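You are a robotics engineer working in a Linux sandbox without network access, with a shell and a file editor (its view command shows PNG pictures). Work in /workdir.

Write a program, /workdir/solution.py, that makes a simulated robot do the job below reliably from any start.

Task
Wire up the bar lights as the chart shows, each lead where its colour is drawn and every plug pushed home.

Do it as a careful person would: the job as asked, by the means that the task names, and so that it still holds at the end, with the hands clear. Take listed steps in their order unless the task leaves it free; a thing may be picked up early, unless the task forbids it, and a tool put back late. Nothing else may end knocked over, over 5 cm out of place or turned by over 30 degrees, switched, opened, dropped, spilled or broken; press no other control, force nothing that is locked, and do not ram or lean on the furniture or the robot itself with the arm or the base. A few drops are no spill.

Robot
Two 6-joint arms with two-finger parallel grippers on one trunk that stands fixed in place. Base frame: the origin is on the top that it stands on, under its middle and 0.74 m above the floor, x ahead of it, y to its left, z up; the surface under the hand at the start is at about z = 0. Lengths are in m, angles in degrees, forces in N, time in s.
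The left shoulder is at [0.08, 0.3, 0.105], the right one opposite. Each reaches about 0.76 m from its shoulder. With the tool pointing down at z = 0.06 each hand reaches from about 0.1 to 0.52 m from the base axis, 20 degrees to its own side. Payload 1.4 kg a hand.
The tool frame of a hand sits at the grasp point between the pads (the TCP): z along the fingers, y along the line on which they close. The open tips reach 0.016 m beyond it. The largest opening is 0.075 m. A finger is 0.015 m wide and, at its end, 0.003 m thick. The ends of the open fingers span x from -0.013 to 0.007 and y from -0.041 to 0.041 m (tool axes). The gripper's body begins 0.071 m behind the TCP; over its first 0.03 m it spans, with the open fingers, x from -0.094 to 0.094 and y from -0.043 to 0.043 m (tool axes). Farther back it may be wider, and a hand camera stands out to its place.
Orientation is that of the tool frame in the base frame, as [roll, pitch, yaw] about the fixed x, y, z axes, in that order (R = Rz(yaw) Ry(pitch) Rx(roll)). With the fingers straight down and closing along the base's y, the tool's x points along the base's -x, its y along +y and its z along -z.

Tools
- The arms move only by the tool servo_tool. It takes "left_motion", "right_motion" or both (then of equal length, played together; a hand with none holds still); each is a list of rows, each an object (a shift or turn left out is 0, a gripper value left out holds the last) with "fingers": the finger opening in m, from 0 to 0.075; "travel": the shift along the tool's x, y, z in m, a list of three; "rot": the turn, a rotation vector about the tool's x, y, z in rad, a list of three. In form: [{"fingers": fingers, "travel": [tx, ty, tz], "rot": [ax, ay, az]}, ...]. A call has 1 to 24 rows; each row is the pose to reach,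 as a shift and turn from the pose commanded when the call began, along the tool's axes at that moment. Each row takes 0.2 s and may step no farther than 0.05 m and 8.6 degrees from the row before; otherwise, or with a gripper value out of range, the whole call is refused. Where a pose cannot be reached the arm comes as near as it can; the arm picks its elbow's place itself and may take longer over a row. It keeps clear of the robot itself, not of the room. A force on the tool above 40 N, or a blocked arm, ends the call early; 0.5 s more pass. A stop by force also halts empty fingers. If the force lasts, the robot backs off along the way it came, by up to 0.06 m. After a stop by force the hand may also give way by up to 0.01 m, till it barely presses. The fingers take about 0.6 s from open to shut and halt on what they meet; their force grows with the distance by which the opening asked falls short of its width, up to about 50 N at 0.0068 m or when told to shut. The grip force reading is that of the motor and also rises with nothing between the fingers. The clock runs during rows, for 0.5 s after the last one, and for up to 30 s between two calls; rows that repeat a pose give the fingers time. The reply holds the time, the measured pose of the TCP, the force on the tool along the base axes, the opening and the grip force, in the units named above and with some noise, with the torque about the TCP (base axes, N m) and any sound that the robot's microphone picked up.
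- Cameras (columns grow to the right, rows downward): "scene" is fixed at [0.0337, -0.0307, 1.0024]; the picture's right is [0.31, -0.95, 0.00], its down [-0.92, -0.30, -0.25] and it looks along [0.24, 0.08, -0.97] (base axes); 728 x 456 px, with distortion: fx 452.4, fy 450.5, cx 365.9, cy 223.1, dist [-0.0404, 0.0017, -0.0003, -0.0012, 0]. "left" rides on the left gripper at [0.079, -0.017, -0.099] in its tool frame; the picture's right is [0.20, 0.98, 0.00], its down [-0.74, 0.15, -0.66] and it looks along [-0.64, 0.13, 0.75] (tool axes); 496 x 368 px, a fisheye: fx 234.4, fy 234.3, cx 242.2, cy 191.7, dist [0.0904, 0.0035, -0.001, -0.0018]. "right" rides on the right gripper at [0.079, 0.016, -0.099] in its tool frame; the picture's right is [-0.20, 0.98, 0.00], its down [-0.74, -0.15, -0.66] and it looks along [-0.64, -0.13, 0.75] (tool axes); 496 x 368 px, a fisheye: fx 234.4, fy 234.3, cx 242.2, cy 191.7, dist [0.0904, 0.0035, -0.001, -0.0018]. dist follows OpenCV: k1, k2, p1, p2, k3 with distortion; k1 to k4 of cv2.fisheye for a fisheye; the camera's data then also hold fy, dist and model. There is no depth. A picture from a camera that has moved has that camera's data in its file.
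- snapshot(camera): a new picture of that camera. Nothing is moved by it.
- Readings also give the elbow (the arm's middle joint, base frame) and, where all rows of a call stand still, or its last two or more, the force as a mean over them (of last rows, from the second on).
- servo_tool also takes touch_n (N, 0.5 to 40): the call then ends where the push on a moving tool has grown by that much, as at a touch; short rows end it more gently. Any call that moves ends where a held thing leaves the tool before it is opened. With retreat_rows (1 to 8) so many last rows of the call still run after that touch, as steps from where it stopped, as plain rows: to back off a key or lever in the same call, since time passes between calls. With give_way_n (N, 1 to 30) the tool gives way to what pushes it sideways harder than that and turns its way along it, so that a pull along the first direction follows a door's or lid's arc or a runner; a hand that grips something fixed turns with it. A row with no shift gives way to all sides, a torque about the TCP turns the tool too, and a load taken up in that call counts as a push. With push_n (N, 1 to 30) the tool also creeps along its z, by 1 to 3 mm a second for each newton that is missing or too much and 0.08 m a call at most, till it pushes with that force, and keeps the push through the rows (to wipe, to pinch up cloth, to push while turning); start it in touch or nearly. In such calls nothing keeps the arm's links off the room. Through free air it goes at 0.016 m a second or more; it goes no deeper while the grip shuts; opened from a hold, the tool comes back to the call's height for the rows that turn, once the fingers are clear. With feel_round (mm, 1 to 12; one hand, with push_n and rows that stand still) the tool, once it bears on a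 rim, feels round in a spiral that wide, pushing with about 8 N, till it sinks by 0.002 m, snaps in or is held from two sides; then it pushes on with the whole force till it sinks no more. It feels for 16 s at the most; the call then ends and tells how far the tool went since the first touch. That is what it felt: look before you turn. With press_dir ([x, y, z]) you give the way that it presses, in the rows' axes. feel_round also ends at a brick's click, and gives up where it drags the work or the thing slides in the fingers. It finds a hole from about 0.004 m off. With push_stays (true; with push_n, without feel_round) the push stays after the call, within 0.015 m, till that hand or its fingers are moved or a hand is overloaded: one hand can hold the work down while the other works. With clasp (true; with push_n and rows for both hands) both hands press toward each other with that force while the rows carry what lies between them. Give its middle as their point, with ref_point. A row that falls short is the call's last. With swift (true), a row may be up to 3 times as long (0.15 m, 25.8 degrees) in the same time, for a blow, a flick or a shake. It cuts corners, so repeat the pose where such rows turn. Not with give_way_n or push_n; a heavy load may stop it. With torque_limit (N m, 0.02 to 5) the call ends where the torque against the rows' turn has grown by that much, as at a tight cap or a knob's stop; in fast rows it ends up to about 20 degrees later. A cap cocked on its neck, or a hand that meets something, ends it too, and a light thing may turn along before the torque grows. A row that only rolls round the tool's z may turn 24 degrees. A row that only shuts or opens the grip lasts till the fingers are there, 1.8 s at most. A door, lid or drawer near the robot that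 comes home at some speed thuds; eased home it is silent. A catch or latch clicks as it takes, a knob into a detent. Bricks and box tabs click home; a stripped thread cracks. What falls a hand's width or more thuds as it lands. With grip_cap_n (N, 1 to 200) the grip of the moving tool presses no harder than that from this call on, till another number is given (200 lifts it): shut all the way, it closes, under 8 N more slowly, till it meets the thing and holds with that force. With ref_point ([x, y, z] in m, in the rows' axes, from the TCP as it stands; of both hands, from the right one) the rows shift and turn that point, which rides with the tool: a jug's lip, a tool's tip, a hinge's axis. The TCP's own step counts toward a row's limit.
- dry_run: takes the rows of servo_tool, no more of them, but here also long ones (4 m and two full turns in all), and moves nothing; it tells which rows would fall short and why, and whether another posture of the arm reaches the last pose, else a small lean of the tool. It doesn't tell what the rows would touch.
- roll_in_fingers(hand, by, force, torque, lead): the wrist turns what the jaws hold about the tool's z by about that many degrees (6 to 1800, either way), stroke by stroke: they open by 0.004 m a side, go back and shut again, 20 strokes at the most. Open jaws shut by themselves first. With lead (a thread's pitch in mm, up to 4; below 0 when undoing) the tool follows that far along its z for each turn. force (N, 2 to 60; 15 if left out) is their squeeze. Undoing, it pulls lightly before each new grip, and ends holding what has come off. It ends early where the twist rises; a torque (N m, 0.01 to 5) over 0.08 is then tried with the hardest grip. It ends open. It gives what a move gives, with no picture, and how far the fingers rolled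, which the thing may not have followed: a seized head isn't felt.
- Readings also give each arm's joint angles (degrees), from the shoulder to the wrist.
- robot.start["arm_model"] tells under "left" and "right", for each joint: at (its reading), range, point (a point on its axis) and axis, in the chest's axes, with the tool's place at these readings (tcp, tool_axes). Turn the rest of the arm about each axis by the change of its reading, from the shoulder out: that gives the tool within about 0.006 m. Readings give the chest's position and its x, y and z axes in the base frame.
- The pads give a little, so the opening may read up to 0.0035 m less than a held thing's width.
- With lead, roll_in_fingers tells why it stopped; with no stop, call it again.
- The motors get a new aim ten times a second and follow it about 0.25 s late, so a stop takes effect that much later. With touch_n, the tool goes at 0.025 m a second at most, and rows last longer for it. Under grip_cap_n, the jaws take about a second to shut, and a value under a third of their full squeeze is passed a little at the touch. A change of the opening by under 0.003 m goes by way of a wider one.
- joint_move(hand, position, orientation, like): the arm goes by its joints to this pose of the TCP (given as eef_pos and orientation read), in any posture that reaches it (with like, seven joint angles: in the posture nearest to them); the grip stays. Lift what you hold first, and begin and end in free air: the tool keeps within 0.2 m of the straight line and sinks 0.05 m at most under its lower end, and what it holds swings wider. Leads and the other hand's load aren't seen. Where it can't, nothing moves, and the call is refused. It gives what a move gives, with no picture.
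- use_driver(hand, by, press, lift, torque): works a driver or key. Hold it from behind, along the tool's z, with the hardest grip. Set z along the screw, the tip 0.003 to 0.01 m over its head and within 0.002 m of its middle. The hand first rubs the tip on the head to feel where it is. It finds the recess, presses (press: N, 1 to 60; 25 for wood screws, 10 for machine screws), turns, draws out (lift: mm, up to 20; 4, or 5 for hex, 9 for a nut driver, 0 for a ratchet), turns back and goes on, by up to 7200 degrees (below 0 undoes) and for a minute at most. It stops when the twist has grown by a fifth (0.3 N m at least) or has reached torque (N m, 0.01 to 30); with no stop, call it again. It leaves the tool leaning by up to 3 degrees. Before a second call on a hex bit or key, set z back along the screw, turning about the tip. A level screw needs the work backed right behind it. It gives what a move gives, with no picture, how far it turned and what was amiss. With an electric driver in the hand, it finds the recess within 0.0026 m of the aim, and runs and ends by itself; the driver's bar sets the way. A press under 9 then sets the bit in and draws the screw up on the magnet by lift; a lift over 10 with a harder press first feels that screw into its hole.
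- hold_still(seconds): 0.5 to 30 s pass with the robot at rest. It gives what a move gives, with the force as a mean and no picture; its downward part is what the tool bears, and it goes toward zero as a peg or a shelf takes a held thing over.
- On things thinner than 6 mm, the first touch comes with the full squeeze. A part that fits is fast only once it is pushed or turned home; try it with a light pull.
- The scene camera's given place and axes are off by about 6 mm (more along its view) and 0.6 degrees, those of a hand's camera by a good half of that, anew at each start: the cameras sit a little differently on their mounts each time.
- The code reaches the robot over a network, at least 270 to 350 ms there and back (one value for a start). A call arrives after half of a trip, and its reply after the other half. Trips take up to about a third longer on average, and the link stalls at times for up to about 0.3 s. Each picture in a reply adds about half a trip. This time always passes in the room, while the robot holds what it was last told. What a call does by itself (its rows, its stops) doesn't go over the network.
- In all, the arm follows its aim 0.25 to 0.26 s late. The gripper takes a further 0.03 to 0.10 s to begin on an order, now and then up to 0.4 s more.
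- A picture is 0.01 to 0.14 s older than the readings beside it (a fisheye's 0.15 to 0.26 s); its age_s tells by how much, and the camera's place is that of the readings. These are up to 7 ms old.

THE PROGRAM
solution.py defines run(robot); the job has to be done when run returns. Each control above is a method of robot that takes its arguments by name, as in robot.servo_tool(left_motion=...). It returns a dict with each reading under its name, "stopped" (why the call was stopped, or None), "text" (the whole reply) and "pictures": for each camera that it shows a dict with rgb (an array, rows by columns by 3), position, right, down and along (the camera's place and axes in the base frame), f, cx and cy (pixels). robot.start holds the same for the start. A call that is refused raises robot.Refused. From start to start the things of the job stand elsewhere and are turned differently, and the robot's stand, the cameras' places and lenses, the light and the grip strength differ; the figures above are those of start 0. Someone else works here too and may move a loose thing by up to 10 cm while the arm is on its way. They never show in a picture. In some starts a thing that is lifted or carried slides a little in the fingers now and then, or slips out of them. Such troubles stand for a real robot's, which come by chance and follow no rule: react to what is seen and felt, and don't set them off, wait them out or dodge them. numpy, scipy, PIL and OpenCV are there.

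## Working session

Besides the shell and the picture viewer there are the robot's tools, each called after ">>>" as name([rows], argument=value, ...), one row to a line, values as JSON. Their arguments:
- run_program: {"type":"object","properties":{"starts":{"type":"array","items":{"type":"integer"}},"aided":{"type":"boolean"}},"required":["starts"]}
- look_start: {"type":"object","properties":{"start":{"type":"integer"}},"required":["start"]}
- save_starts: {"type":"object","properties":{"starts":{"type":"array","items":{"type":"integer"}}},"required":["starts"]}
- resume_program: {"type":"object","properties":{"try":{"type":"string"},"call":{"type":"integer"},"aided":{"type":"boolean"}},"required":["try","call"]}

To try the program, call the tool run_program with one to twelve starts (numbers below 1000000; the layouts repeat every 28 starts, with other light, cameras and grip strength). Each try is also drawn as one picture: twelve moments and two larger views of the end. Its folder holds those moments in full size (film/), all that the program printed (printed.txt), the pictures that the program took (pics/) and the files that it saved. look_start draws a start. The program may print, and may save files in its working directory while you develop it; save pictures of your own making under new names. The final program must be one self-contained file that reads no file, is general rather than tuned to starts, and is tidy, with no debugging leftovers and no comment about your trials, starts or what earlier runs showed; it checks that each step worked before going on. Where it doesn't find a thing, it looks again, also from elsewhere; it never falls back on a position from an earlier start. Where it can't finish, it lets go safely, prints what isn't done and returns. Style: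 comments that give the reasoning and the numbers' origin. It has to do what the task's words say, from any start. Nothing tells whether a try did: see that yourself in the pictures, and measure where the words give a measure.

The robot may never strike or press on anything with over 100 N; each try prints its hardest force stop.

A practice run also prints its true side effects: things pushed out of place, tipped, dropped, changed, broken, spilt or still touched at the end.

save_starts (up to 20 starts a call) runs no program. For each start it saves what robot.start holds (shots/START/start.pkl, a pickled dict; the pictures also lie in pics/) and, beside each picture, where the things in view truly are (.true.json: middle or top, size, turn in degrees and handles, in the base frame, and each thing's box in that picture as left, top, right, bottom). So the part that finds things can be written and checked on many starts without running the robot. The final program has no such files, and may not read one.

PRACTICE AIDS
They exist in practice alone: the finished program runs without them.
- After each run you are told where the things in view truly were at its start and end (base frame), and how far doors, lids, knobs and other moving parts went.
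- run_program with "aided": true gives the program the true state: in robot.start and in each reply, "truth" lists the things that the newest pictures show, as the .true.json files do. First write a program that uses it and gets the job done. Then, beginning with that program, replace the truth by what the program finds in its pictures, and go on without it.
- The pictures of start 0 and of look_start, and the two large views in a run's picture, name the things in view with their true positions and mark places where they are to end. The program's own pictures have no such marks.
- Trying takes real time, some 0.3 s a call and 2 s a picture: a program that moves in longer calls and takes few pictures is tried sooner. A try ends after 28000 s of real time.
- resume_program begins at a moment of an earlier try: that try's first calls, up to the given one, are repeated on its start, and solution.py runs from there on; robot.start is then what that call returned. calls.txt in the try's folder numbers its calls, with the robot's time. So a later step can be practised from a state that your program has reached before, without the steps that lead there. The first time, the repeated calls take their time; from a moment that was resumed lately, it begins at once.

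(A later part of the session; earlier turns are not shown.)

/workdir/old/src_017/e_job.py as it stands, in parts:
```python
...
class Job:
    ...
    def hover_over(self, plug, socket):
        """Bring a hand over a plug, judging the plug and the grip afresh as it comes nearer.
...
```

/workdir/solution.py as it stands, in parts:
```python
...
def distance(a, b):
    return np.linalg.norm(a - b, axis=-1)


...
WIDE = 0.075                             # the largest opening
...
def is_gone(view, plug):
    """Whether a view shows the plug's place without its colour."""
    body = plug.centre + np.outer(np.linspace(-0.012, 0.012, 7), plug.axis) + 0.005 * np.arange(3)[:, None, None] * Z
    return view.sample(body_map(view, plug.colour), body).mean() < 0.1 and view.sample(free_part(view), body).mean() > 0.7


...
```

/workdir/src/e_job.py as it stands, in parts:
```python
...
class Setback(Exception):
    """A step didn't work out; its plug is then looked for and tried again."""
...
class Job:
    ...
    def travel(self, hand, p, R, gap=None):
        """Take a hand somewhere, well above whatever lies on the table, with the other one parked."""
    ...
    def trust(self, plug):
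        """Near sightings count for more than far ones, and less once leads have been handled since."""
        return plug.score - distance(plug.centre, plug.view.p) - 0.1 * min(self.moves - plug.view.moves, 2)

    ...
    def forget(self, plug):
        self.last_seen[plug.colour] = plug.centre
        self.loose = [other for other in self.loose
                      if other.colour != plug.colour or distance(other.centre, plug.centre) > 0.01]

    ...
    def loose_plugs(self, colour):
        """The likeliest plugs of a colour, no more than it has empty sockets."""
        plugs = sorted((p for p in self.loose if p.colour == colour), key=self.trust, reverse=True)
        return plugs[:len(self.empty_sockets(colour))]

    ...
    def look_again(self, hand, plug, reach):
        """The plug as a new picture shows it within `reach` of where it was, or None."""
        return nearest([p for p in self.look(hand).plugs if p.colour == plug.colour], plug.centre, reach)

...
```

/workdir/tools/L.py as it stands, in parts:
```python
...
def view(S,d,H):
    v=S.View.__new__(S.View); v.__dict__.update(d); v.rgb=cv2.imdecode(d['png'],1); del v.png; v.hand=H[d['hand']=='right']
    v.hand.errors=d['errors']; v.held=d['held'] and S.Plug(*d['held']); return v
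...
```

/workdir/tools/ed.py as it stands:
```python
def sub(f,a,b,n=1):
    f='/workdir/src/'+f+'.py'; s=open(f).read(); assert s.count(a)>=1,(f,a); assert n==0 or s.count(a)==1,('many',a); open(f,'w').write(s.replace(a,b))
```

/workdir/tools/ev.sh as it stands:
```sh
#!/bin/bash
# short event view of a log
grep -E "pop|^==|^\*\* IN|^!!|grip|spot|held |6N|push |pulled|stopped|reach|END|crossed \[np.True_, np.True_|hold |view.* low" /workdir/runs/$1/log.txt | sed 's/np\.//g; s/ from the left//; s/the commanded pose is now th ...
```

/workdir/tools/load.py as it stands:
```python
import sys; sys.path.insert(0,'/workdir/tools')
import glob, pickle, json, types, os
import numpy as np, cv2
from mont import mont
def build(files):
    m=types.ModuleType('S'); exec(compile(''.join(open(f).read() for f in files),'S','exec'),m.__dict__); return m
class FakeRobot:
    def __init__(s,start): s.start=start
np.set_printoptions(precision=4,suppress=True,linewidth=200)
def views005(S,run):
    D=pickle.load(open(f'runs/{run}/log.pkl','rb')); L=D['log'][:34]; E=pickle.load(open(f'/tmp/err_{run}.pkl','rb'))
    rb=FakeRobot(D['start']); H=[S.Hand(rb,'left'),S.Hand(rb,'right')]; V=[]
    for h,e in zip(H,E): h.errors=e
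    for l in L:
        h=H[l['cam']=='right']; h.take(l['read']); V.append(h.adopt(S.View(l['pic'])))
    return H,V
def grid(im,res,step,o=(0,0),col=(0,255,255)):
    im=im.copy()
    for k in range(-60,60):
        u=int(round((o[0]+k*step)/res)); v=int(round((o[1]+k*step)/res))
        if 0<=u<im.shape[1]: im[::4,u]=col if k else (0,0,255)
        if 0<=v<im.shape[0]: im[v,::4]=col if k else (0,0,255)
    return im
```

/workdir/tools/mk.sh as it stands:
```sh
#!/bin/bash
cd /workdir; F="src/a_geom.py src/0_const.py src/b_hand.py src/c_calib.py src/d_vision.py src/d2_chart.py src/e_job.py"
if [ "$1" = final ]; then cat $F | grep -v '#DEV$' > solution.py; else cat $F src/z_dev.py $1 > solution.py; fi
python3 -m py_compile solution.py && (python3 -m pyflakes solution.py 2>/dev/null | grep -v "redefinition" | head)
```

```bash
cd /workdir; cat src/d_vision.py
```

```text
# ------------------------------------------------------------------ seeing sockets

def free_part(view):
    """1 where the view shows the room, 0 where it shows its own gripper."""
    if not hasattr(view, 'free'):
        view.free = view.hand.open_view(view.gap, 3).astype(np.float32)
    return view.free


def upright_grid(x, ys, zs):
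    return np.stack(np.broadcast_arrays(x, ys[None, :], zs[:, None]), -1)


def ring_map(view, x, ys, zs):
    """How much each place of an upright plane looks like a socket (0 to 1): a dark hole in an even
    grey ring of 16 mm on an even face, which may be lighter or darker than the ring."""
    grid, step = upright_grid(x, ys, zs), abs(ys[1] - ys[0])
    image = np.log(view.sample(view.rgb.astype(np.float32), grid) + 25)
    half = int(0.0112 / step)
    radius = np.hypot(*np.mgrid[-half:half + 1, -half:half + 1]) * step
    means, scatter = [], 0.004                                   # the floor stands for the grain
    for inner, outer in ((-1, 0.002), (0.004, 0.007), (0.009, 0.011)):
        zone = ((radius > inner) & (radius <= outer)).astype(np.float32)
        zone /= zone.sum()
        means.append(cv2.filter2D(image, -1, zone))
        if inner > 0:
            scatter = scatter + (cv2.filter2D(image**2, -1, zone) - means[-1] ** 2).mean(-1)
    hole, ring, face = means
    contrast = np.maximum((ring - hole).mean(-1), 0) * np.sqrt(((ring - face) ** 2).mean(-1))
    seen = cv2.erode(view.sample(free_part(view), grid), np.ones(radius.shape, np.uint8)) > 0.9
    return contrast / (contrast + scatter) * seen


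def ring_ray(view, socket, reach=0.005):
    """The ray from a camera to the socket near a given place, or None where it shows none."""
    offsets = np.arange(-reach - 0.012, reach + 0.012, 0.0004)
    score = ring_map(view, socket[0], socket[1] + offsets, socket[2] + offsets)
    score *= np.hypot(offsets[None, :], offsets[:, None]) < reach
    if score.max() < 0.55:
        return None
    row, column = ndimage.center_of_mass(np.maximum(score - 0.85 * score.max(), 0))
    return unit(socket + [0, offsets[0] + 0.0004 * column, offsets[0] + 0.0004 * row] - view.p)


def faces_front(view, point):
    """Whether a view is near and square enough to a device's front to make out its socket."""
    way = point - view.p
    return np.linalg.norm(way) < 0.42 and unit(way)[0] > 0.55 and way @ view.R[:, 2] > 0


def find_sockets(views):
    """The eight sockets from left to right, or None. Every view votes along its rays for the depth
    of the devices' fronts; the best plane's peaks are then triangulated one by one."""
    ys, zs, middle = np.arange(0.6, -0.6, -0.001), np.arange(-0.02, 0.1, 0.001), 0.46
    maps = [ring_map(v, middle, ys, zs) ** 2 for v in views]
    best = None
    for x in np.arange(0.40, 0.54, 0.002):
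        votes = np.zeros((len(zs), len(ys)), np.float32)
        for view, scores in zip(views, maps):
            k = (middle - view.p[0]) / (x - view.p[0])
            shift = [(1 - k) * (ys[0] - view.p[1]) * 1000, (1 - k) * (view.p[2] - zs[0]) * 1000]
            votes += cv2.warpAffine(scores, np.c_[k * np.eye(2), shift], votes.shape[::-1],
                                    flags=cv2.INTER_LINEAR | cv2.WARP_INVERSE_MAP)
        votes = cv2.GaussianBlur(votes, (0, 0), 1.0)
        level = np.sort(votes, 1)[:, -40:].sum(1).argmax()      # the sockets are all at one height
        line = votes[max(level - 4, 0):level + 5].max(0)
        peaks = np.flatnonzero(line == ndimage.maximum_filter1d(line, 61))
        peaks = np.sort(peaks[np.argsort(-line[peaks])[:8]])
        if best is None or line[peaks].sum() > best[0]:
            best = line[peaks].sum(), [np.array([x, ys[i], zs[level]]) for i in peaks]
    sockets = []
    for guess in best[1]:
        sights = [(v.p, ring_ray(v, guess, 0.007)) for v in views if faces_front(v, guess)]
        sights = [s for s in sights if s[1] is not None]
        if len(sights) < 2:
            return None
        # A ray square to the front, through the guess, holds the depth where the views are alike.
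        origins, rays = map(np.array, zip(*sights))
        hits = origins + rays * ((guess[0] - origins[:, 0]) / rays[:, 0])[:, None]
        wide = np.linalg.norm(rays - rays.mean(0), axis=1).max() > 0.15
        sockets.append(crossing(origins, rays) if wide else hits.mean(0))
    sockets = np.array(sockets)
    dimmer = -np.diff(sockets[2:6, 1])                           # the dimmer's four are evenly spaced
    return sockets if len(sockets) == 8 and np.ptp(dimmer) < 0.004 else None


# ------------------------------------------------------------------ seeing plugs

TRACE_STEP = 0.004                       # a cable's thickness


def colour_map(view, colour):
    """How surely each pixel has a lead's colour (0 to 1), from its ratios of red and blue to green.
    The limits lie about midway between the leads and the brown table or the grey things."""
    maps = view.__dict__.setdefault('colour_maps', {})
    if colour not in maps:
        r, g, b = np.moveaxis(np.log(view.rgb.astype(np.float32) + 12), -1, 0)
        margin = {'red': np.minimum(r - g - 0.62, r - b - 0.62),
                  'green': np.minimum(g - r - 0.16, g - b - 0.1),
                  'blue': np.minimum(b - r - 0.36, b - g - 0.18),
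                  'yellow': np.minimum(g - b - 0.5, 0.32 - np.abs(r - g - 0.18))}[colour]
        maps[colour] = np.clip(0.5 + margin / 0.3, 0, 1)
    return maps[colour]


def others_map(view, colour):
    return np.max([colour_map(view, other) for other in COLOURS if other != colour], axis=0)


def body_map(view, colour):
    """The colour map with the cuts mended that other leads' cables make where they cross in front."""
    maps = view.__dict__.setdefault('body_maps', {})
    if colour not in maps:
        own, others = colour_map(view, colour), others_map(view, colour)
        closed = cv2.morphologyEx(own, cv2.MORPH_CLOSE, np.ones((19, 19), np.uint8))
        maps[colour] = np.maximum(own, np.minimum(closed, cv2.dilate(others, np.ones((3, 3), np.uint8))))
    return maps[colour]


# The start of a plug's cable: points on it, TRACE_STEP apart, and the places along the lead (counted
# forward from the body's middle) where another strand lies over it.
Cable = collections.namedtuple('Cable', 'path covered')
NO_CABLE = Cable(np.empty((0, 3)), np.empty(0))


def resting_height(dip):
    """How high a plug's middle lies when its springy cable holds the tail up by `dip` degrees. It
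    rests on its front rim, or on its pin."""
    cos, sin = np.cos(np.radians(dip)), np.abs(np.sin(np.radians(dip)))
    return BODY_LENGTH / 2 * sin + np.maximum(BODY_RADIUS * cos, PIN_RADIUS * cos + PIN_LENGTH['red'] * sin)


class Plug:
    """A plug's body: its middle and the way its pin points."""

    def __init__(self, colour, centre, axis, score=0.0, view=None, cable=NO_CABLE):
        self.colour, self.centre, self.axis = colour, centre, axis
        self.score, self.view, self.cable = score, view, cable

    @property
    def heading(self):
        return heading_of(self.axis)

    @property
    def dip(self):
        return float(np.degrees(np.arcsin(-self.axis[2])))

    @property
    def front(self):
        return self.centre + self.axis * BODY_LENGTH / 2

    @property
    def floor(self):
        """The height of the table under it."""
        return self.centre[2] - resting_height(self.dip)

    def covered_behind(self, at):
        """Whether a strand lies over the lead so close behind a place that it would be lifted with
        it and hang on the fingers."""
        return bool((np.abs(self.cable.covered - (at - 0.028)) < 0.032).any())

    def hanging_from(self, at):
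        """The plug as it would be with its cable straight from the place `at` on, or None if the
        cable isn't known well beyond that place."""
        path, k = self.cable.path, round((BOOT_END - at) / TRACE_STEP)
        if k + 3 >= len(path):
            return None
        axis = unit(path[k - 2] - path[k + 2])
        return Plug(self.colour, (path[k] - at * axis) * [1, 1, 0] + (self.floor + BODY_RADIUS) * Z, axis)


def nearest(plugs, place, reach):
    """The plug nearest to a place, or None if there is none within `reach` of it."""
    return min((plug for plug in plugs if distance(plug.centre, place) < reach),
               key=lambda plug: distance(plug.centre, place), default=None)


def outline(eye, centre, axis):
    """Points on the silhouette of a plug's body as seen from `eye`, and their outward normals.
    Takes arrays of plugs; the points run along the last axis but one."""
    sight = unit(centre - eye)
    across = unit(np.cross(axis, sight))
    onward = np.cross(sight, across)                             # the axis as it looks from the eye
    squash = np.abs((axis * sight).sum(-1, keepdims=True))       # the end faces look like ellipses
    points, normals = [], []
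    for end in (1, -1):
        middle = centre + end * axis * BODY_LENGTH / 2
        rim = end * onward * squash + np.sign((axis * sight).sum(-1, keepdims=True)) * (
            -end * sight * np.sqrt(1 - squash**2))
        for angle in np.radians([-62, -42, -24, -8, 8, 24, 42, 62]):
            c, s = np.cos(angle), np.sin(angle)
            points.append(middle + BODY_RADIUS * (c * rim + s * across))
            normals.append(unit(end * c * onward + s * squash * across))
        for k in np.linspace(-0.42, 0.42, 7):
            points.append(centre + axis * k * BODY_LENGTH + end * BODY_RADIUS * across)
            normals.append(end * across)
    return np.stack(points, -2), np.stack(normals, -2)


def plug_scores(view, colour, centre, axis):
    """How well arrays of supposed plugs fit a view (up to 1), and how much of each it shows."""
    colours, free = body_map(view, colour), free_part(view)
    points, normals = outline(view.p, centre, axis)
    inside = view.sample(colours, points - 0.0018 * normals)
    outside = view.sample(colours, points + 0.0022 * normals)
    shown = view.sample(free, points)
    # Just beyond the outline the boot has the lead's colour and the metal pin hasn't.
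    beyond = np.array([0.0015, 0.003, 0.0045])[:, None]
    pin, boot = (view.sample(colours, points[:, k:k + 2].mean(1)[:, None]
                             + normals[:, k:k + 2].mean(1)[:, None] * beyond).mean(1) for k in (3, 18))
    filled = view.sample(colours, centre[:, None] + axis[:, None] * np.array([[-0.009], [0], [0.009]]))
    edge = (inside * (1 - 0.7 * outside)).mean(1)
    return 0.6 * edge + 0.2 * filled.mean(1) + 0.2 * (boot - pin), shown.mean(1)


def fit_outline(view, colour, pose_of, spread):
    """Fit the body's outline to the coloured patch in a view. `pose_of` gives the middle and axis for
    some parameters, which start at 0 and are expected within `spread`. Returns the parameters and the
    share of the visible outline that ends on an edge."""
    spread = np.asarray(spread, float)
    params, share = np.zeros(len(spread)), 0.0
    pixel = distance(pose_of(params)[0], view.p) / view.focal[0]
    for search in np.maximum([0.003, 0.003, 0.002, 0.0015, 0.0012, 0.0012], 2 * pixel):
        points, normals = outline(view.p, *pose_of(params))
        depth = np.linspace(-search - 0.001, search + 0.001, 33)
        probes = points[:, None] + normals[:, None] * depth[:, None]
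        profile = view.sample(body_map(view, colour), probes)
        usable = view.sample(free_part(view), probes)[:, 12:21].min(1) > 0.5
        fall = np.maximum(profile[:, :-1] - profile[:, 1:], 0) ** 2
        edge = fall @ (depth[:-1] + depth[1:]) / 2 / (fall.sum(1) + 1e-9)
        good = usable & (profile[:, :12].max(1) - profile[:, -12:].min(1) > 0.5)
        slopes = [((outline(view.p, *pose_of(params + d))[0] - points) * normals).sum(1) / d.sum()
                  for d in np.diag(spread * 0.01)]
        J, miss = np.array(slopes).T[good], edge[good]
        weight = 1 / (0.0004**2 * (1 + (miss / (0.4 * search)) ** 2))
        params += np.linalg.solve(J.T * weight @ J + np.diag(spread**-2),
                                  J.T * weight @ miss - params * spread**-2)
        share = (np.abs(miss) < max(0.0008, 1.3 * pixel)).sum() / max(usable.sum(), 8)
    return params, share


def trace_cable(view, colour, centre, axis):
    """The first 0.18 m of a plug's cable, as far as the view shows it."""
    own, others = colour_map(view, colour), others_map(view, colour)
    strand = cv2.GaussianBlur(own * free_part(view), (0, 0), 1.2)
    path, heading, seen = [centre + BOOT_END * axis], heading_of(-axis), 1
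    turns = np.arange(-40.0, 41, 5)
    while len(path) < min(46, seen + 12):
        ways = along_heading(heading + turns)
        # Looking two steps ahead and shying at turns keeps it on its own strand at a crossing.
        probes = path[-1] + ways[:, None] * [[TRACE_STEP], [2 * TRACE_STEP]]
        strength = view.sample(strand, probes).mean(1)
        best = (strength - 0.003 * np.abs(turns)).argmax()
        if strength[best] > 0.4:
            seen = len(path) + 1
        elif view.sample(others, probes).max() > 0.6:            # under another lead it goes straight on
            best = len(turns) // 2
        else:
            break
        path.append(path[-1] + TRACE_STEP * ways[best])
        heading += turns[best]
    # Another lead that lies on top shows its colour on this one's middle line. The lead's own other
    # end shows on both sides of it, and having been moved last it is likely to be on top.
    known = np.r_[BODY_LENGTH / 2, BOOT_END - TRACE_STEP * np.arange(len(path))]
    places = np.arange(known[0], known[-1], -0.002)
    line = np.array([np.interp(-places, -known, part) for part in np.transpose([centre + known[0] * axis] + path)]).T
    aside = 0.01 * np.cross(Z, unit(np.gradient(line, axis=0)))
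    beside = ndimage.maximum_filter1d(view.sample(own, np.array([line + aside, line - aside])), 9).min(0)
    return Cable(np.array(path[:seen]), places[np.maximum(view.sample(others, line[None])[0], beside) > 0.6])


def plugs_on_table(view, colour, front_x):
    """Plugs of one colour that lie on the table in this view, best first."""
    mask = body_map(view, colour) * free_part(view) > 0.5
    thickness = ndimage.distance_transform_edt(mask)
    rows, columns = np.nonzero((thickness >= 2) & (thickness > 0.75 * ndimage.maximum_filter(thickness, 5)))
    if not len(rows):
        return []
    spots = view.on_plane(np.c_[columns, rows], 2, BODY_RADIUS)
    reach = distance(spots, view.p)
    radius = thickness[rows, columns] * reach / view.focal[0]
    likely = ((spots - view.p) @ view.R[:, 2] > 0) & (reach < 0.5) & (spots[:, 0] < front_x + 0.04)
    likely &= (radius > 0.0036) & (radius < 0.016)               # a cable is 2 mm in radius
    cells = np.unique(np.round(spots[likely] / 0.002), axis=0) * 0.002
    if not len(cells):
        return []
    cells = cells[::len(cells) // 600 + 1]
    cells[:, 2] = BODY_RADIUS
    headings = np.arange(0, 360, 15.0)
    centre = np.repeat(cells, len(headings), 0)
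    axis = np.tile(along_heading(headings), (len(cells), 1))
    score, shown = plug_scores(view, colour, centre, axis)
    score[shown < 0.7] = 0
    plugs = []
    for _ in range(5):
        i = score.argmax()
        if score[i] < 0.5:
            break

        def pose_of(d, c=centre[i], h=heading_of(axis[i])):
            return c + [d[0], d[1], 0], along_heading(h + d[2])

        params, share = fit_outline(view, colour, pose_of, [0.005, 0.005, 15])
        c, a = pose_of(params)
        fits = plug_scores(view, colour, np.array([c, c]), np.array([a, -a]))[0]
        if share > 0.45 and fits.max() > 0.6 and all(np.linalg.norm(c - p.centre) > 0.01 for p in plugs):
            a = a if fits[0] > fits[1] else -a
            plugs.append(Plug(colour, c, a, float(fits.max()), view, trace_cable(view, colour, c, a)))
        offset = centre - centre[i]
        score[(np.abs(offset @ a) < 0.02) & (np.abs(offset @ np.cross(Z, a)) < 0.008)] = 0
    return sorted(plugs, key=lambda p: -p.score)


def seen_closer(view, plug, above):
    """A plug as a near, slanting view shows it, or None where that doesn't. Such a view tells best
    where it lies across the fingers, and by how short it looks, whether its tail is raised. `above`
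    is the same plug seen from overhead."""
    steep = (above.centre - above.view.p) / (above.centre - above.view.p)[2]
    dips, along, across = (a.ravel() for a in np.meshgrid(
        np.arange(0.0, 33, 8), np.arange(-0.012, 0.0121, 0.002), np.arange(-0.006, 0.0061, 0.002)))
    ahead = along_heading(plug.heading)
    centres = (above.centre + np.outer(resting_height(dips) + plug.floor - above.centre[2], steep)
               + np.outer(along, ahead) + np.outer(across, np.cross(Z, ahead)))
    scores, shown = plug_scores(view, plug.colour, centres, along_heading(plug.heading, dips))
    # A plug also looks short when another lead hides part of it.
    flat = np.argmax(scores - dips)
    rim, outward = outline(view.p, centres[flat], ahead)
    hidden = view.sample(others_map(view, plug.colour), (rim - 0.001 * outward)[None]).mean() > 0.06
    best = flat if hidden else np.argmax(scores - 0.001 * (dips + np.abs(dips - plug.dip)))
    if scores[best] < 0.45 or shown[best] < 0.6:
        return None

    def pose_of(d):
        return centres[best] + [d[0], d[1], 0], along_heading(plug.heading + d[2], dips[best] + d[3])

    params, share = fit_outline(view, plug.colour, pose_of, [0.003, 0.003, 3, 5 if dips[best] else 0.01])
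    note('   closer', round(scores[best], 2), dips[best], params[:2] * 1000, params[2:], share) #DEV
    if share < 0.3:
        return None
    # The two lines of sight cross at the plug's height. An arm may take the table for 6 mm lower than
    # it is, which by the slanting view alone would put the plug 12 mm too far out.
    centre, axis = pose_of(params)
    slanting = (centre - view.p) / (centre - view.p)[2]
    height, spread = resting_height(dips[best] + params[3]), slanting - steep
    centre = centre + slanting * (height - centre[2])
    apart = above.centre + steep * (height - above.centre[2]) - centre
    rise = np.clip(apart @ spread / (spread @ spread + 0.2), -0.003, 0.008)
    return Plug(plug.colour, centre + rise * slanting, axis, plug.score, view, above.cable)


def is_gone(view, plug):
    """Whether a view shows the plug's place without its colour."""
    body = plug.centre + np.outer(np.linspace(-0.012, 0.012, 7), plug.axis) + 0.005 * np.arange(3)[:, None, None] * Z
    return view.sample(body_map(view, plug.colour), body).mean() < 0.1 and view.sample(free_part(view), body).mean() > 0.7


def snagged_lead(view):
    """The colour of another lead that hangs on the fingers or on their plug, or None. Only such a
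    cable shows in front of them, where it covers 100 pixels and more."""
    lens = view.hand.mounted_lens()
    solid = ndimage.binary_erosion(free_part(view) == 0, iterations=8).astype(np.uint8)
    cv2.circle(solid, lens.pixels(view.held.centre).round().astype(int).tolist(), 10, 1, -1)
    rows, columns = np.indices(solid.shape)
    solid[distance(np.stack([columns, rows], -1), lens.pixels(FINGERTIP)) > 45] = 0
    covered = {colour: ndimage.binary_opening(colour_map(view, colour) > 0.5, np.ones((3, 3)))[solid > 0].sum()
               for colour in COLOURS if colour != view.held.colour}
    note('   snag', *[int(n) for n in covered.values()]) #DEV
    return max(covered, key=covered.get) if max(covered.values()) > 70 else None


def measure_held(view, held):
    """The plug in the fingers as this view shows it, in tool axes, or None. The pads fix it sideways,
    but it may have slid or tipped between them. The camera sees it almost from behind: the top of
    its front rim shows between the fingers, and the lower half of its rear rim beside the cable."""
    centre, axis = view.tool_p + view.tool_R @ held.centre, view.tool_R @ held.axis
    above = np.cross(axis, view.tool_R[:, 1])
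    points, normals = outline(view.p, centre, axis)
    rises = np.arange(-0.006, 0.0061, 0.0001)
    found = []
    for rim, count in ((slice(2, 6), 3), (slice(15, 23), 3)):
        def colour_at(*offsets):
            return np.mean([view.sample(colour_map(view, held.colour), points[rim] + offset * normals[rim]
                                        + rises[:, None, None] * above) for offset in offsets], axis=0)

        edges = colour_at(-0.0004, -0.001, -0.002) - colour_at(0.0004, 0.001, 0.002)
        # The cable hides part of the rim, so the clearest points count most.
        strength = 0.7 * np.sort(edges)[:, -count:].mean(1) + 0.3 * edges.mean(1)
        note('   rim', rises[strength.argmax()] * 1000, strength.max()) #DEV
        if strength.max() < 0.5 or not 3 < strength.argmax() < len(rises) - 4:
            return None
        weight = np.maximum(strength - 0.9 * strength.max(), 0)
        found.append(rises @ weight / weight.sum())
    # A plug that is farther forward looks higher. One end lay on the table when it was gripped, so
    # the first 2 mm of such a shift are more likely than a rise of both ends.
    sight = unit(centre - view.p)
    slope = -(sight @ above) / (sight @ axis)
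    forward = np.clip(0.6 * min(found) / slope, -0.002, 0.002)
    front, rear = np.array(found) - slope * forward
    return Plug(held.colour, held.centre + view.tool_R.T @ (forward * axis + (front + rear) / 2 * above),
                view.tool_R.T @ unit(BODY_LENGTH * axis + (front - rear) * above), view=view)


def standing_out(view, colour, place):
    """How far the plug in a socket is short of home, or None where the view shows no plug there."""
    shorts = np.arange(-0.003, 0.017, 0.001)
    centres = place - np.outer(shorts + BODY_LENGTH / 2, X)
    scores = plug_scores(view, colour, centres, np.tile(X, (len(shorts), 1)))[0]
    best = scores.argmax()
    params, share = fit_outline(view, colour, lambda d: (centres[best] + d, X), [0.004, 0.002, 0.0005])
    note('   standing out', colour, round(scores[best], 2), (shorts[best] - params[0]) * 1000, params * 1000, share) #DEV
    return shorts[best] - params[0] if scores[best] > 0.45 and share > 0.25 else None


class Clutter:
    """Where leads lie on a patch of the table or hang over it, by the newest views that show each
    place. A cable in the air is where two views agree on it; by one view alone it is taken to lie on
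    the table. With a `plug` given, its own body is left out, and the air is searched too."""

    def __init__(self, views, low, high, step, plug=None):
        self.low, self.step = low[:2], step
        heights = np.arange(0.002, 0.04 if plug else 0.003, 0.004)
        grid = np.stack(np.meshgrid(np.arange(low[0], high[0], step), np.arange(low[1], high[1], step),
                                    heights, indexing='ij'), -1)
        points = grid.reshape(len(grid), -1, 3)
        filled = np.ones((len(COLOURS),) + points.shape[:2], bool)
        count, moves = np.zeros(points.shape[:2], int), np.zeros(points.shape[:2], int)
        for k, view in enumerate(views):
            way = points - view.p
            reach = np.linalg.norm(way, axis=-1)
            shown = (reach < 0.33) & (way[..., 2] < -0.4 * reach)
            shown &= (count == 0) | (count == 1) & (moves == view.moves)
            if not shown.any() or any(distance(view.p, newer.p) < 0.03 for newer in views[:k]):
                continue
            at = view.pixels(points).astype(np.float32)
            shown &= cv2.remap(free_part(view), at, None, cv2.INTER_LINEAR) > 0.9
            for layer, colour in zip(filled, COLOURS):
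                mask = cv2.dilate(colour_map(view, colour), np.ones((3, 3), np.uint8))
                if plug and plug.colour == colour:
                    ends = view.pixels(plug.centre + np.outer([-0.016, 0.009], plug.axis)).round().astype(int)
                    width = (2 * BODY_RADIUS + 0.007) * view.focal[0] / distance(plug.centre, view.p)
                    cv2.line(mask, *ends.tolist(), 0, int(width))
                layer &= ~shown | (cv2.remap(mask, at, None, cv2.INTER_LINEAR) > 0.5)
            count += shown
            moves[shown] = view.moves
        count, filled = count.reshape(grid.shape[:3]), filled.reshape((-1,) + grid.shape[:3])
        self.maps = (filled & (count >= np.where(heights < 0.003, 1, 2))).any(-1)
        self.unseen = count[..., 0] == 0

    def at(self, points, except_colour=None):
        """1 for points with a lead over or under them, 0 for bare ones, and a little for unseen ones."""
        cells = np.clip(np.round((points[..., :2] - self.low) / self.step), 0, np.subtract(self.unseen.shape, 1))
        cells = tuple(np.moveaxis(cells.astype(int), -1, 0))
        leads = self.maps[[colour != except_colour for colour in COLOURS]].any(0)
        return np.maximum(leads[cells], 0.03 * self.unseen[cells])
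```

```bash
cd /workdir; grep -n "socket 5 from the left (blue) try 0" -A90 runs/019_start10/log.txt | cut -c1-170 | grep -v "^.*rim\|near" | head -80
```

```text
462:== socket 5 from the left (blue) try 0 plug [ 0.274 -0.125  0.006] 84.142 
463-  grip right [-0.07, 20.0, 0.0, 0.0, 0.03] 1.9 trace 46 cov [-26, -32, -190, -196] dip 0
464-  [view 93 r look c=319] [ 275.6 -112.4  114.4]
465-   loose y(220,273,108|0.00) y(265,277,73|-0.01) b(275,-128,87|0.73)
466-  grip right [-0.054, 20.0, 0.0, 0.0, 0.021] 2.37 trace 13 cov [-26, -38] dip 0
467-  [view 94 r look c=321] [ 281.3 -187.1  115.2]
468-   loose y(220,273,108|0.00) y(265,277,73|-0.01) b(275,-128,87|0.73)
469-  grip right [-0.07, 20.0, 0.0, 0.0, 0.03] 1.9 trace 46 cov [-28] dip 0
470-  [view 95 r look c=323] [ 266.9 -203.5   77.5]
471-   loose y(220,273,108|0.00) y(265,277,73|-0.01) b(275,-128,87|0.73)
472-   closer 0.96 8.0 [-1.021 -1.053] [-0.9 -4. ] 0.967
473-  grip right [-0.07, 20.0, 0.0, 0.0, 0.03] 1.9 trace 46 cov [-28] dip 4
474-  low     t=536.6 c=324 p=[ 266.9 -202.6   35.6] lag=[-0.8 -1.5 -1.9] F=[ 1.5 -0.1  1.9] gap=0.0302
475-  down    t=538.2 c=325 p=[ 264.1 -204.9   16.7] lag=[-2.8 -2.4 -3.4] F=[-2.4 -0.6  1.9] gap=0.0302
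476-   tip [ 264.  -205.3   -0.4] off [-1.9 -1.  -1.3]
477-  shut    t=539.4 c=326 p=[ 263.2 -205.3   16.6] lag=[-1.9 -2.  -3.3] F=[-0.7  0.6  1.4] gap=0.0016
478-   hold [62.3  0.  19.8] 19.801 table -0.602 gap 1.6
479-   crossed [np.True_, np.True_] 0.06
480-  lifted  t=542.5 c=327 p=[ 256.5 -265.5  105.9] lag=[0.4 0.7 2. ] F=[-1.8  0.7 -2.8] gap=0.0016
481-  [view 96 r look c=328] [ 257.2 -263.5  106.2]
482-   loose y(220,273,108|0.00) y(265,277,73|-0.01) b(273,-159,-103|0.48)
483-   snag 0 0 24
484-  spot [ 0.29  -0.1    0.006] 75.0 78.623 0.17
485-  [view 97 r look c=330] [ 271.7 -173.3   78.4]
486-   loose y(220,273,108|0.00) y(265,277,73|-0.01)
487-  spot [ 0.29  -0.08   0.006] 75.0 78.623 0.18
488-  laid    t=549.0 c=332 p=[ 271.2 -154.    20.1] lag=[-0.9  0.3 -4.2] F=[-1.6  0.9  4.3] gap=0.0015
489-  [view 98 r look c=335] [ 269.8 -153.5   76.1]
490-   loose y(220,273,108|0.00) y(265,277,73|-0.01) b(341,-109,35|0.49)
491-  grip right [-0.07, 20.0, 0.0, 0.0, 0.021] 2.05 trace 32 cov [] dip 0
492-  [view 99 r look c=337] [346.3 -98.5 117.2]
493-   loose y(220,273,108|0.00) y(265,277,73|-0.01) b(341,-109,35|0.49)
494-!! SETBACK the plug isn't where it was
495-  [view 100 r look c=339] [346.2 -98.4 117.2]
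496-   loose y(220,273,108|0.00) y(265,277,73|-0.01)
497-== search blue [ 0.341 -0.109  0.006]
498-  [view 101 r look c=341] [ 357.  -178.   118.8]
499-   loose y(220,273,108|0.00) y(265,277,73|-0.01) b(341,-110,35|0.56)
500-== socket 5 from the left (blue) try 3 plug [ 0.341 -0.11   0.006] 34.971 
501-  grip right [-0.142, 20.0, 0.0, 0.0, 0.03] 2.26 trace 36 cov [] dip 0
502-  [view 102 r look c=343] [343.4 -98.3 115.7]
503-   loose y(220,273,108|0.00) y(265,277,73|-0.01) b(341,-110,35|0.56)
504-!! SETBACK the plug isn't where it was
505-  [view 103 r look c=345] [343.4 -98.3 115.7]
506-   loose y(220,273,108|0.00) y(265,277,73|-0.01)
507-== search blue [ 0.341 -0.11   0.006]
508-  [view 104 r look c=347] [ 358.5 -145.2  120. ]
509-   loose y(220,273,108|0.00) y(265,277,73|-0.01) b(341,-109,33|0.49)
510-== socket 5 from the left (blue) try 5 plug [ 0.341 -0.109  0.006] 33.219 
511-  grip right [-0.005, 35.0, 0.0, 0.0, 0.03] 5.16 trace 27 cov [] dip 0
512-  [view 105 r look c=349] [ 352.  -102.5  115.1]
513-   loose y(220,273,108|0.00) y(265,277,73|-0.01) b(341,-109,33|0.49)
514-!! SETBACK the plug isn't where it was
515-  [view 106 r look c=351] [ 352.  -102.5  115.1]
516-   loose y(220,273,108|0.00) y(265,277,73|-0.01)
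517-== search blue [ 0.341 -0.109  0.006]
518-  [view 107 r look c=353] [ 327.7 -137.2  119.4]
519-   loose y(220,273,108|0.00) y(265,277,73|-0.01) b(341,-109,33|0.46)
520-== socket 5 from the left (blue) try 7 plug [ 0.341 -0.109  0.006] 32.747 
521-  grip right [-0.005, 35.0, 0.0, 0.0, 0.03] 1.99 trace 26 cov [] dip 0
522-  [view 108 r look c=355] [ 352.9 -102.6  115.8]
523-   loose y(220,273,108|0.00) y(265,277,73|-0.01) b(341,-109,33|0.46)
524-!! SETBACK the plug isn't where it was
525-  [view 109 r look c=357] [ 352.9 -102.6  115.8]
526-   loose y(220,273,108|0.00) y(265,277,73|-0.01)
527-== search blue [ 0.341 -0.109  0.006]
528-  [view 110 r look c=359] [ 318.5 -170.1  120.1]
529-   loose y(220,273,108|0.00) y(265,277,73|-0.01) b(342,-113,28|0.45)
530-== socket 5 from the left (blue) try 9 plug [ 0.342 -0.113  0.006] 28.073 
531-  grip right [-0.005, 35.0, 0.0, 0.0, 0.03] 1.99 trace 34 cov [] dip 0
532-  [view 111 r look c=361] [ 353.9 -107.9  115.2]
533-   loose y(220,273,108|0.00) y(265,277,73|-0.01) b(342,-113,28|0.45)
534-!! SETBACK the plug isn't where it was
535-  [view 112 r look c=363] [ 353.9 -107.9  115.4]
536-   loose y(220,273,108|0.00) y(265,277,73|-0.01)
537-== search blue [ 0.342 -0.113  0.006]
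538-  [view 113 r look c=365] [ 350.4 -181.   119.2]
539-   loose y(220,273,108|0.00) y(265,277,73|-0.01) b(342,-110,35|0.56)
540-== socket 5 from the left (blue) try 11 plug [ 0.342 -0.11   0.006] 35.497 
541-  grip right [-0.005, 35.0, 0.0, 0.0, 0.03] 2.12 trace 36 cov [] dip 0
```

```bash
cd /workdir; python3 tools/L.py 019_start10 b 99 101 102 104
```

```text
(no output)
```

View /workdir/v/a.png

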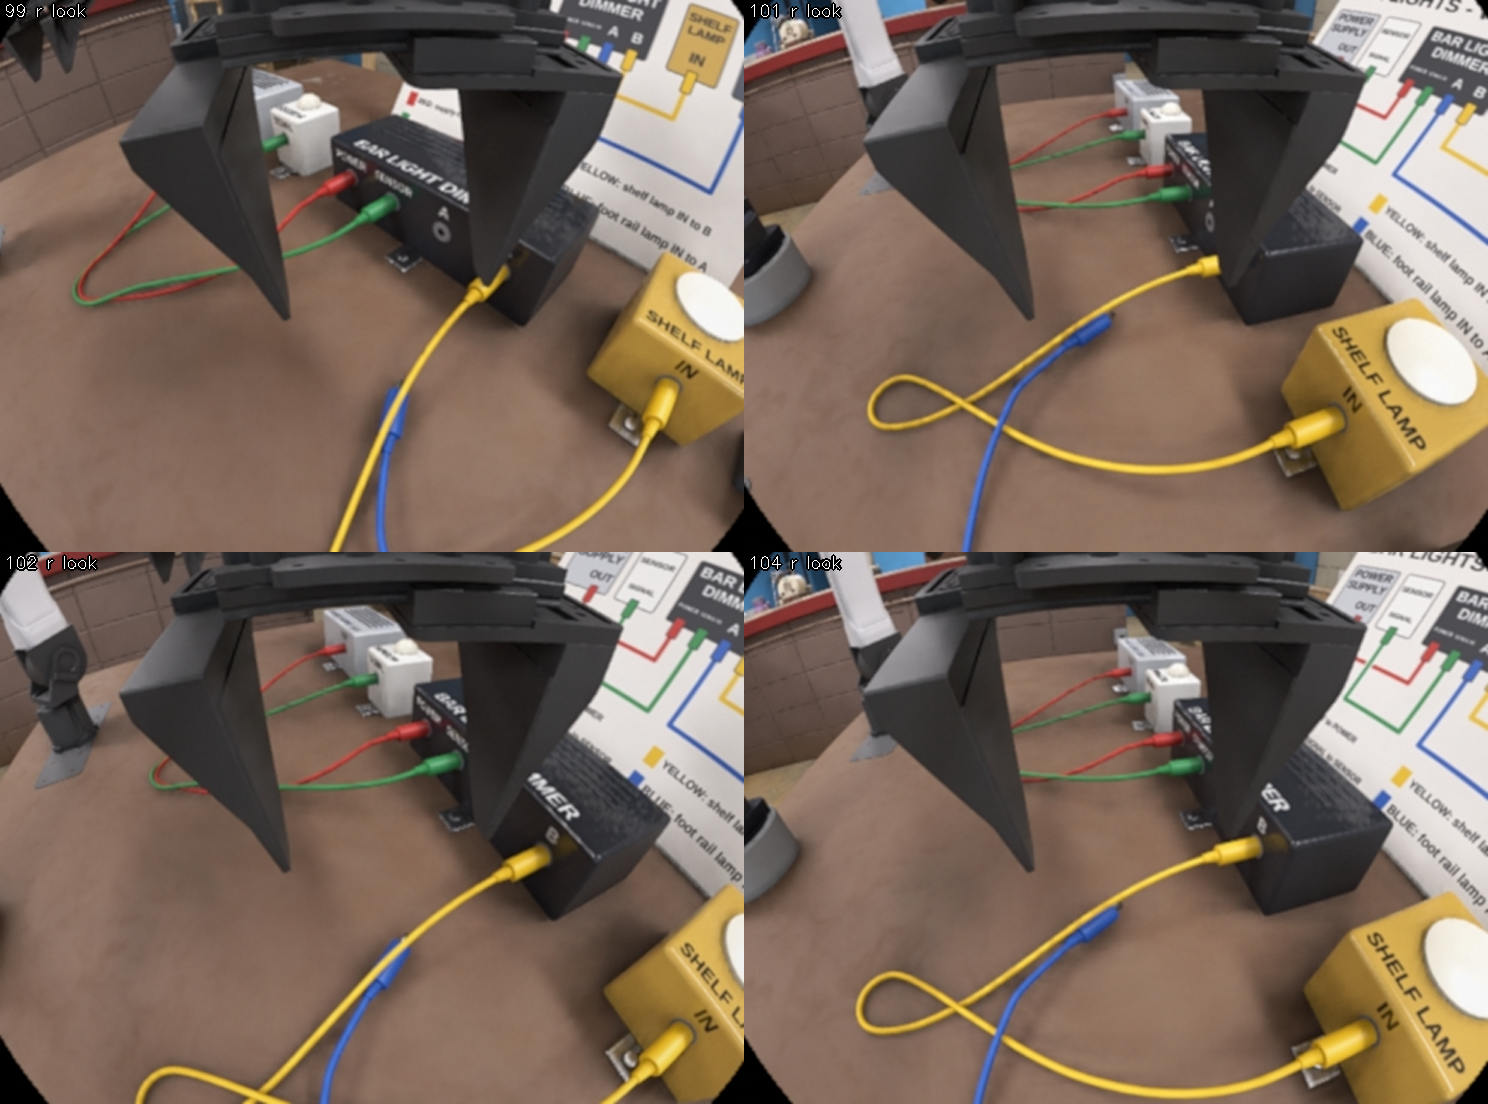

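```bash
cd /workdir; grep -n "SETBACK the arm" -B14 runs/019_start6/log.txt | cut -c1-220 | head -60; grep -n "r(-108" runs/019_start11/log.txt | head -3 | cut -c1-200
```

```text
410-   standing out blue 0.86 -0.698 [1.7 0.1 0. ] 0.567
411-** IN socket 8 from the left (blue) True
412-== socket 5 from the left (blue) try 0 plug [ 0.263 -0.092  0.006] 109.665 
413-  grip right [-0.005, 35.0, 0.0, 0.0, 0.03] 3.31 trace 20 cov [] dip 0
414-  [view 82 r look c=287] [257.9 -81.4 115.6]
415-   loose r(-100,134,-148|0.04) b(-88,-31,-1|0.15) b(-85,-41,-56|0.15)
416-!! SETBACK the plug isn't where it was
417-  [view 83 r look c=289] [257.9 -81.4 115.6]
418-   loose r(-100,134,-148|0.04) b(-88,-31,-1|0.15) b(-85,-41,-56|0.15)
419-== socket 5 from the left (blue) try 1 plug [-0.088 -0.031  0.006] -1.277 
420-  grip left [-0.054, 20.0, 0.0, 0.0, 0.03] 2.48 trace 46 cov [10, 4, -2, -8, -14, -20, -26, -190, -196] dip 0
421-      ** call 291 484.0 ["left hand out of reach, approached as far as the arm can: row 15 (row 15: the arm would meet the robot's body; short by 0.023 m and 2.0 degrees)"]
422-      ** resync left
423-      ** call 293 486.1 ["left hand out of reach, approached as far as the arm can: row 1 (row 1: the arm would meet the robot's body; short by 0.042 m and 4.0 degrees)"]
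424:!! SETBACK the arm was stopped on its way
425-  [view 84 l look c=295] [115.6  -6.2 177.4]
426-   loose r(-100,134,-148|0.04) b(-88,-31,-1|0.15) b(-85,-41,-56|0.15)
427-== socket 5 from the left (blue) try 2 plug [-0.088 -0.031  0.006] -1.277 
428-  grip left [-0.054, 20.0, 0.0, 0.0, 0.03] 2.38 trace 46 cov [10, 4, -2, -8, -14, -20, -26, -190, -196] dip 0
429-      ** resync left
430-      ** call 297 493.7 ["left hand out of reach, approached as far as the arm can: row 1 (row 1: the arm would meet the robot's body; short by 0.042 m and 4.0 degrees)"]
431-      ** resync left
432-      ** call 299 495.8 ["left hand out of reach, approached as far as the arm can: row 1 (row 1: the arm would meet the robot's body; short by 0.044 m and 4.0 degrees)"]
433:!! SETBACK the arm was stopped on its way
339:   loose y(410,275,-87|0.22) y(406,307,105|0.33) y(339,269,-112|-0.01) r(-97,-34,-33|0.20) b(-149,18,151|0.10) b(-124,5,-27|0.03) y(435,35,82|0.27) y(445,50,-155|0.26) g(205,172,-106|0.55) g(202,1
342:   loose y(410,275,-87|0.22) y(406,307,105|0.33) y(339,269,-112|-0.01) r(-97,-34,-33|0.20) b(-149,18,151|0.10) b(-124,5,-27|0.03) y(435,35,82|0.27) y(445,50,-155|0.26) g(205,172,-106|0.55) g(202,1
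346:   loose y(410,275,-87|0.22) y(406,307,105|0.33) y(339,269,-112|-0.01) r(-97,-34,-33|0.20) b(-149,18,151|0.10) b(-124,5,-27|0.03) y(435,35,82|0.27) y(445,50,-155|0.26) g(205,172,-106|0.55) g(202,1
```

```bash
cd /workdir; for s in 4 6 12 19; do echo == $s; tools/ev.sh 019_start$s 150 | grep -v "push 17.*True\|6N\|held True" | grep "SETBACK\|search\|snag\|call\|END"; done; cat tools/J.py; cat tools/res.sh src/t_res.py
```

```text
== 4
END real 697.497 cpu 61.58 MB 509
== 6
!! snagged yellow
!! SETBACK the plug isn't where it was
 ** call 291 484.0 ["left hand out of reach, approached as far as the arm can: row 15 (row 15: the arm would meet the robot's body; short by 0.023 m a
 ** call 293 486.1 ["left hand out of reach, approached as far as the arm can: row 1 (row 1: the arm would meet the robot's body; short by 0.042 m and
!! SETBACK the arm was stopped on its way
 ** call 297 493.7 ["left hand out of reach, approached as far as the arm can: row 1 (row 1: the arm would meet the robot's body; short by 0.042 m and
 ** call 299 495.8 ["left hand out of reach, approached as far as the arm can: row 1 (row 1: the arm would meet the robot's body; short by 0.044 m and
!! SETBACK the arm was stopped on its way
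END real 828.341 cpu 84.518 MB 584
== 12
!! SETBACK the plug slipped out of the fingers
!! SETBACK the plug isn't where it was
END real 990.658 cpu 96.66 MB 639
== 19
END real 805.539 cpu 82.662 MB 538
import sys; sys.path.insert(0,'/workdir/tools')
from L import *
import re,ast,time
def job(S,run,places=None):
    rb,_=hands(S,run); J=S.Job(rb); X,Y,Z=np.eye(3)
    if places is None:
        m=re.findall(r'survey [\d.]+ (\[\[.*?\]\])',open(rundir(run)+'/log.txt').read())
        places=np.array(ast.literal_eval(m[-1]))/1000
    colours=('red','green','red','green','blue','yellow','yellow','blue')
    J.sockets=[S.Socket(*e) for e in zip(range(8),places,colours)]; J.front_x=np.median(places[:,0])
    for first,last,left,right,crown in S.DEVICES:
        x,_,z=places[first:last+1].mean(0); low=np.array([x,places[last,1]-right,-0.1]); high=np.array([x+0.12,places[first,1]+left,z+S.ABOVE_SOCKET])
        J.devices+=[(low,high)]+[(low+0.012*X,high+crown*Z)]*(crown>0)
    J.devices.append((np.array([J.front_x+0.11,-1,-0.1]),np.array([2,1,0.3])))
    return J
#!/bin/bash
# res.sh run call "filled list" "doubtful list" max_calls [working]
cd /workdir; cat src/t_res.py > /tmp/res.py; cat >> /tmp/res.py <<PY

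def run(robot):
    import ast
    job=resumed(robot,'$1',$2); LIMIT[1]=$2+$5
    m=re.findall(r'survey [\d.]+ (\[\[.*?\]\])',open('/workdir/runs/$1/log.txt').read())
    job.lay_out(np.array(ast.literal_eval(m[-1]))/1000,('red','green','red','green','blue','yellow','yellow','blue'))
    note('survey 0.9',m[-1]); pickle.dump(job.robot.start,open('start.pkl','wb'))
    for k in [$3]: job.sockets[k-1].filled=job.sockets[k-1].home=True
    for k in [$4]: job.sockets[k-1].filled=True
    job.working=job.hands[${6:-0}]
    try: job.look(job.working); job.wire_up()
    except Exception: note(traceback.format_exc())
    note('END',time.time()-T0,'MB',__import__('resource').getrusage(0).ru_maxrss//1024)
PY
tools/mk.sh /tmp/res.py

def resumed(robot,run,call):
    """hands as they were after that call of that run"""
    D='/workdir/runs/'+run; st=pickle.load(open(D+'/start.pkl','rb')); sp=_Spy(robot); now=robot.start; sp.start=st
    job=Job(sp); NC[0]=call
    def recs(f):
        f=open(f,'rb')
        while True:
            try: yield pickle.load(f)
            except EOFError: return
    for h in job.hands:
        h.errors=[d['errors'] for d in recs(D+'/log.pkl') if d['hand']==h.name][-1] if h.name in [d['hand'] for d in recs(D+'/log.pkl') if d['tag']!='survey'] else h.errors
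        d=[d for d in recs(D+'/joints.pkl') if d['hand']==h.name and d['call']<=call][-1]
        h.aim_p,h.aim_R,h.aim_gap=d['rows'][-1]; h.take(now)
    return job
```

```bash
cd /workdir; cp -r src old/src_019; cat > /tmp/e1.py <<'EOF'
from ed import sub
sub('e_job', '''        seen = self.look_again(hand, plug, 0.15)
        if seen is None or distance(seen.centre, plug.centre) > 0.025:
            self.forget(plug)
        if seen is None:
            raise Setback("the plug isn't where it was")
        return seen
''', '''
    def look_down_on(self, hand, plug, place, headings):
        """Look for a plug from right above a place, where cables in the air hide the least of the table.
        One that hangs along the plug hides it from there, so then look from either side."""
        self.forget(plug)
        for aside in (0, 0.05, -0.05):
            self.hover_over(hand, place + aside * np.cross(Z, plug.axis), headings)
            seen = self.look_again(hand, plug, 0.15)
            if seen:
                return seen
            if is_gone(self.views[0], plug):
                break
        raise Setback("the plug isn't where it was")
''')
sub('e_job', '''    def look_down_on(self, hand, plug, place, headings):
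        """Look for a plug from right above a place, where cables in the air hide the least of the table."""
        bearing''', '''    def hover_over(self, hand, place, headings):
        """Bring the camera over a place, with the hand as upright as can be and at one of these headings."""
        bearing''')
sub('e_job', '''                self.travel(hand, p, R, WIDE)
                break
''', '''                self.travel(hand, p, R, WIDE)
                return
''')
sub('e_job', '''                if self.loose_plugs(socket.colour):
                    return
        self.missed''', '''                if any(self.trust(plug) > 0.4 for plug in self.loose_plugs(socket.colour)):
                    return
        self.missed''')
sub('d_vision', '''    likely = ((spots - view.p) @ view.R[:, 2] > 0) & (reach < 0.5) & (spots[:, 0] < front_x + 0.04)
''', '''    likely = ((spots - view.p) @ view.R[:, 2] > 0) & (reach < 0.5)
    likely &= (spots[:, 0] > 0.07) & (spots[:, 0] < front_x + 0.04)    # between the arms' feet and the devices
''')
EOF
PYTHONPATH=tools python3 /tmp/e1.py; grep -n "def hover_over" -A28 src/e_job.py; tools/mk.sh; python3 -c "import ast;ast.parse(open('solution.py').read())"; rm -rf runs/*/pics
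```

```text
276:    def hover_over(self, hand, place, headings):
277-        """Bring the camera over a place, with the hand as upright as can be and at one of these headings."""
278-        bearing = heading_of(place - hand.chain.points[0])
279-        for lean, way in itertools.product((3, 12, 22, 35), (*headings, bearing, bearing + 70, bearing - 70)):
280-            # This puts the place about 20 degrees inside the picture's steepest edge.
281-            p = place * [1, 1, 0] + (0.018 - 0.002 * lean) * along_heading(way) + OVERHEAD * Z
282-            p[0], R = min(p[0], self.front_x - 0.01), attitude(way, lean)
283-            if hand.reach(p, R) is not None and clearance(p + hand.points(WIDE) @ R.T, self.solids()) > 0.003:
284-                self.travel(hand, p, R, WIDE)
285-                return
286-
287-    def look_down_on(self, hand, plug, place, headings):
288-        """Look for a plug from right above a place, where cables in the air hide the least of the table.
289-        One that hangs along the plug hides it from there, so then look from either side."""
290-        self.forget(plug)
291-        for aside in (0, 0.05, -0.05):
292-            self.hover_over(hand, place + aside * np.cross(Z, plug.axis), headings)
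293-            seen = self.look_again(hand, plug, 0.15)
294-            if seen:
295-                return seen
296-            if is_gone(self.views[0], plug):
297-                break
298-        raise Setback("the plug isn't where it was")
299-
300-    def look_along(self, hand, plug):
301-        """Look at a plug from above with the picture's width along its cable, so that much of that shows."""
302-        path = plug.cable.path
303-        back = unit(path[min(len(path) - 1, 20)] - plug.centre)
304-        place = plug.centre + 0.06 * back
```

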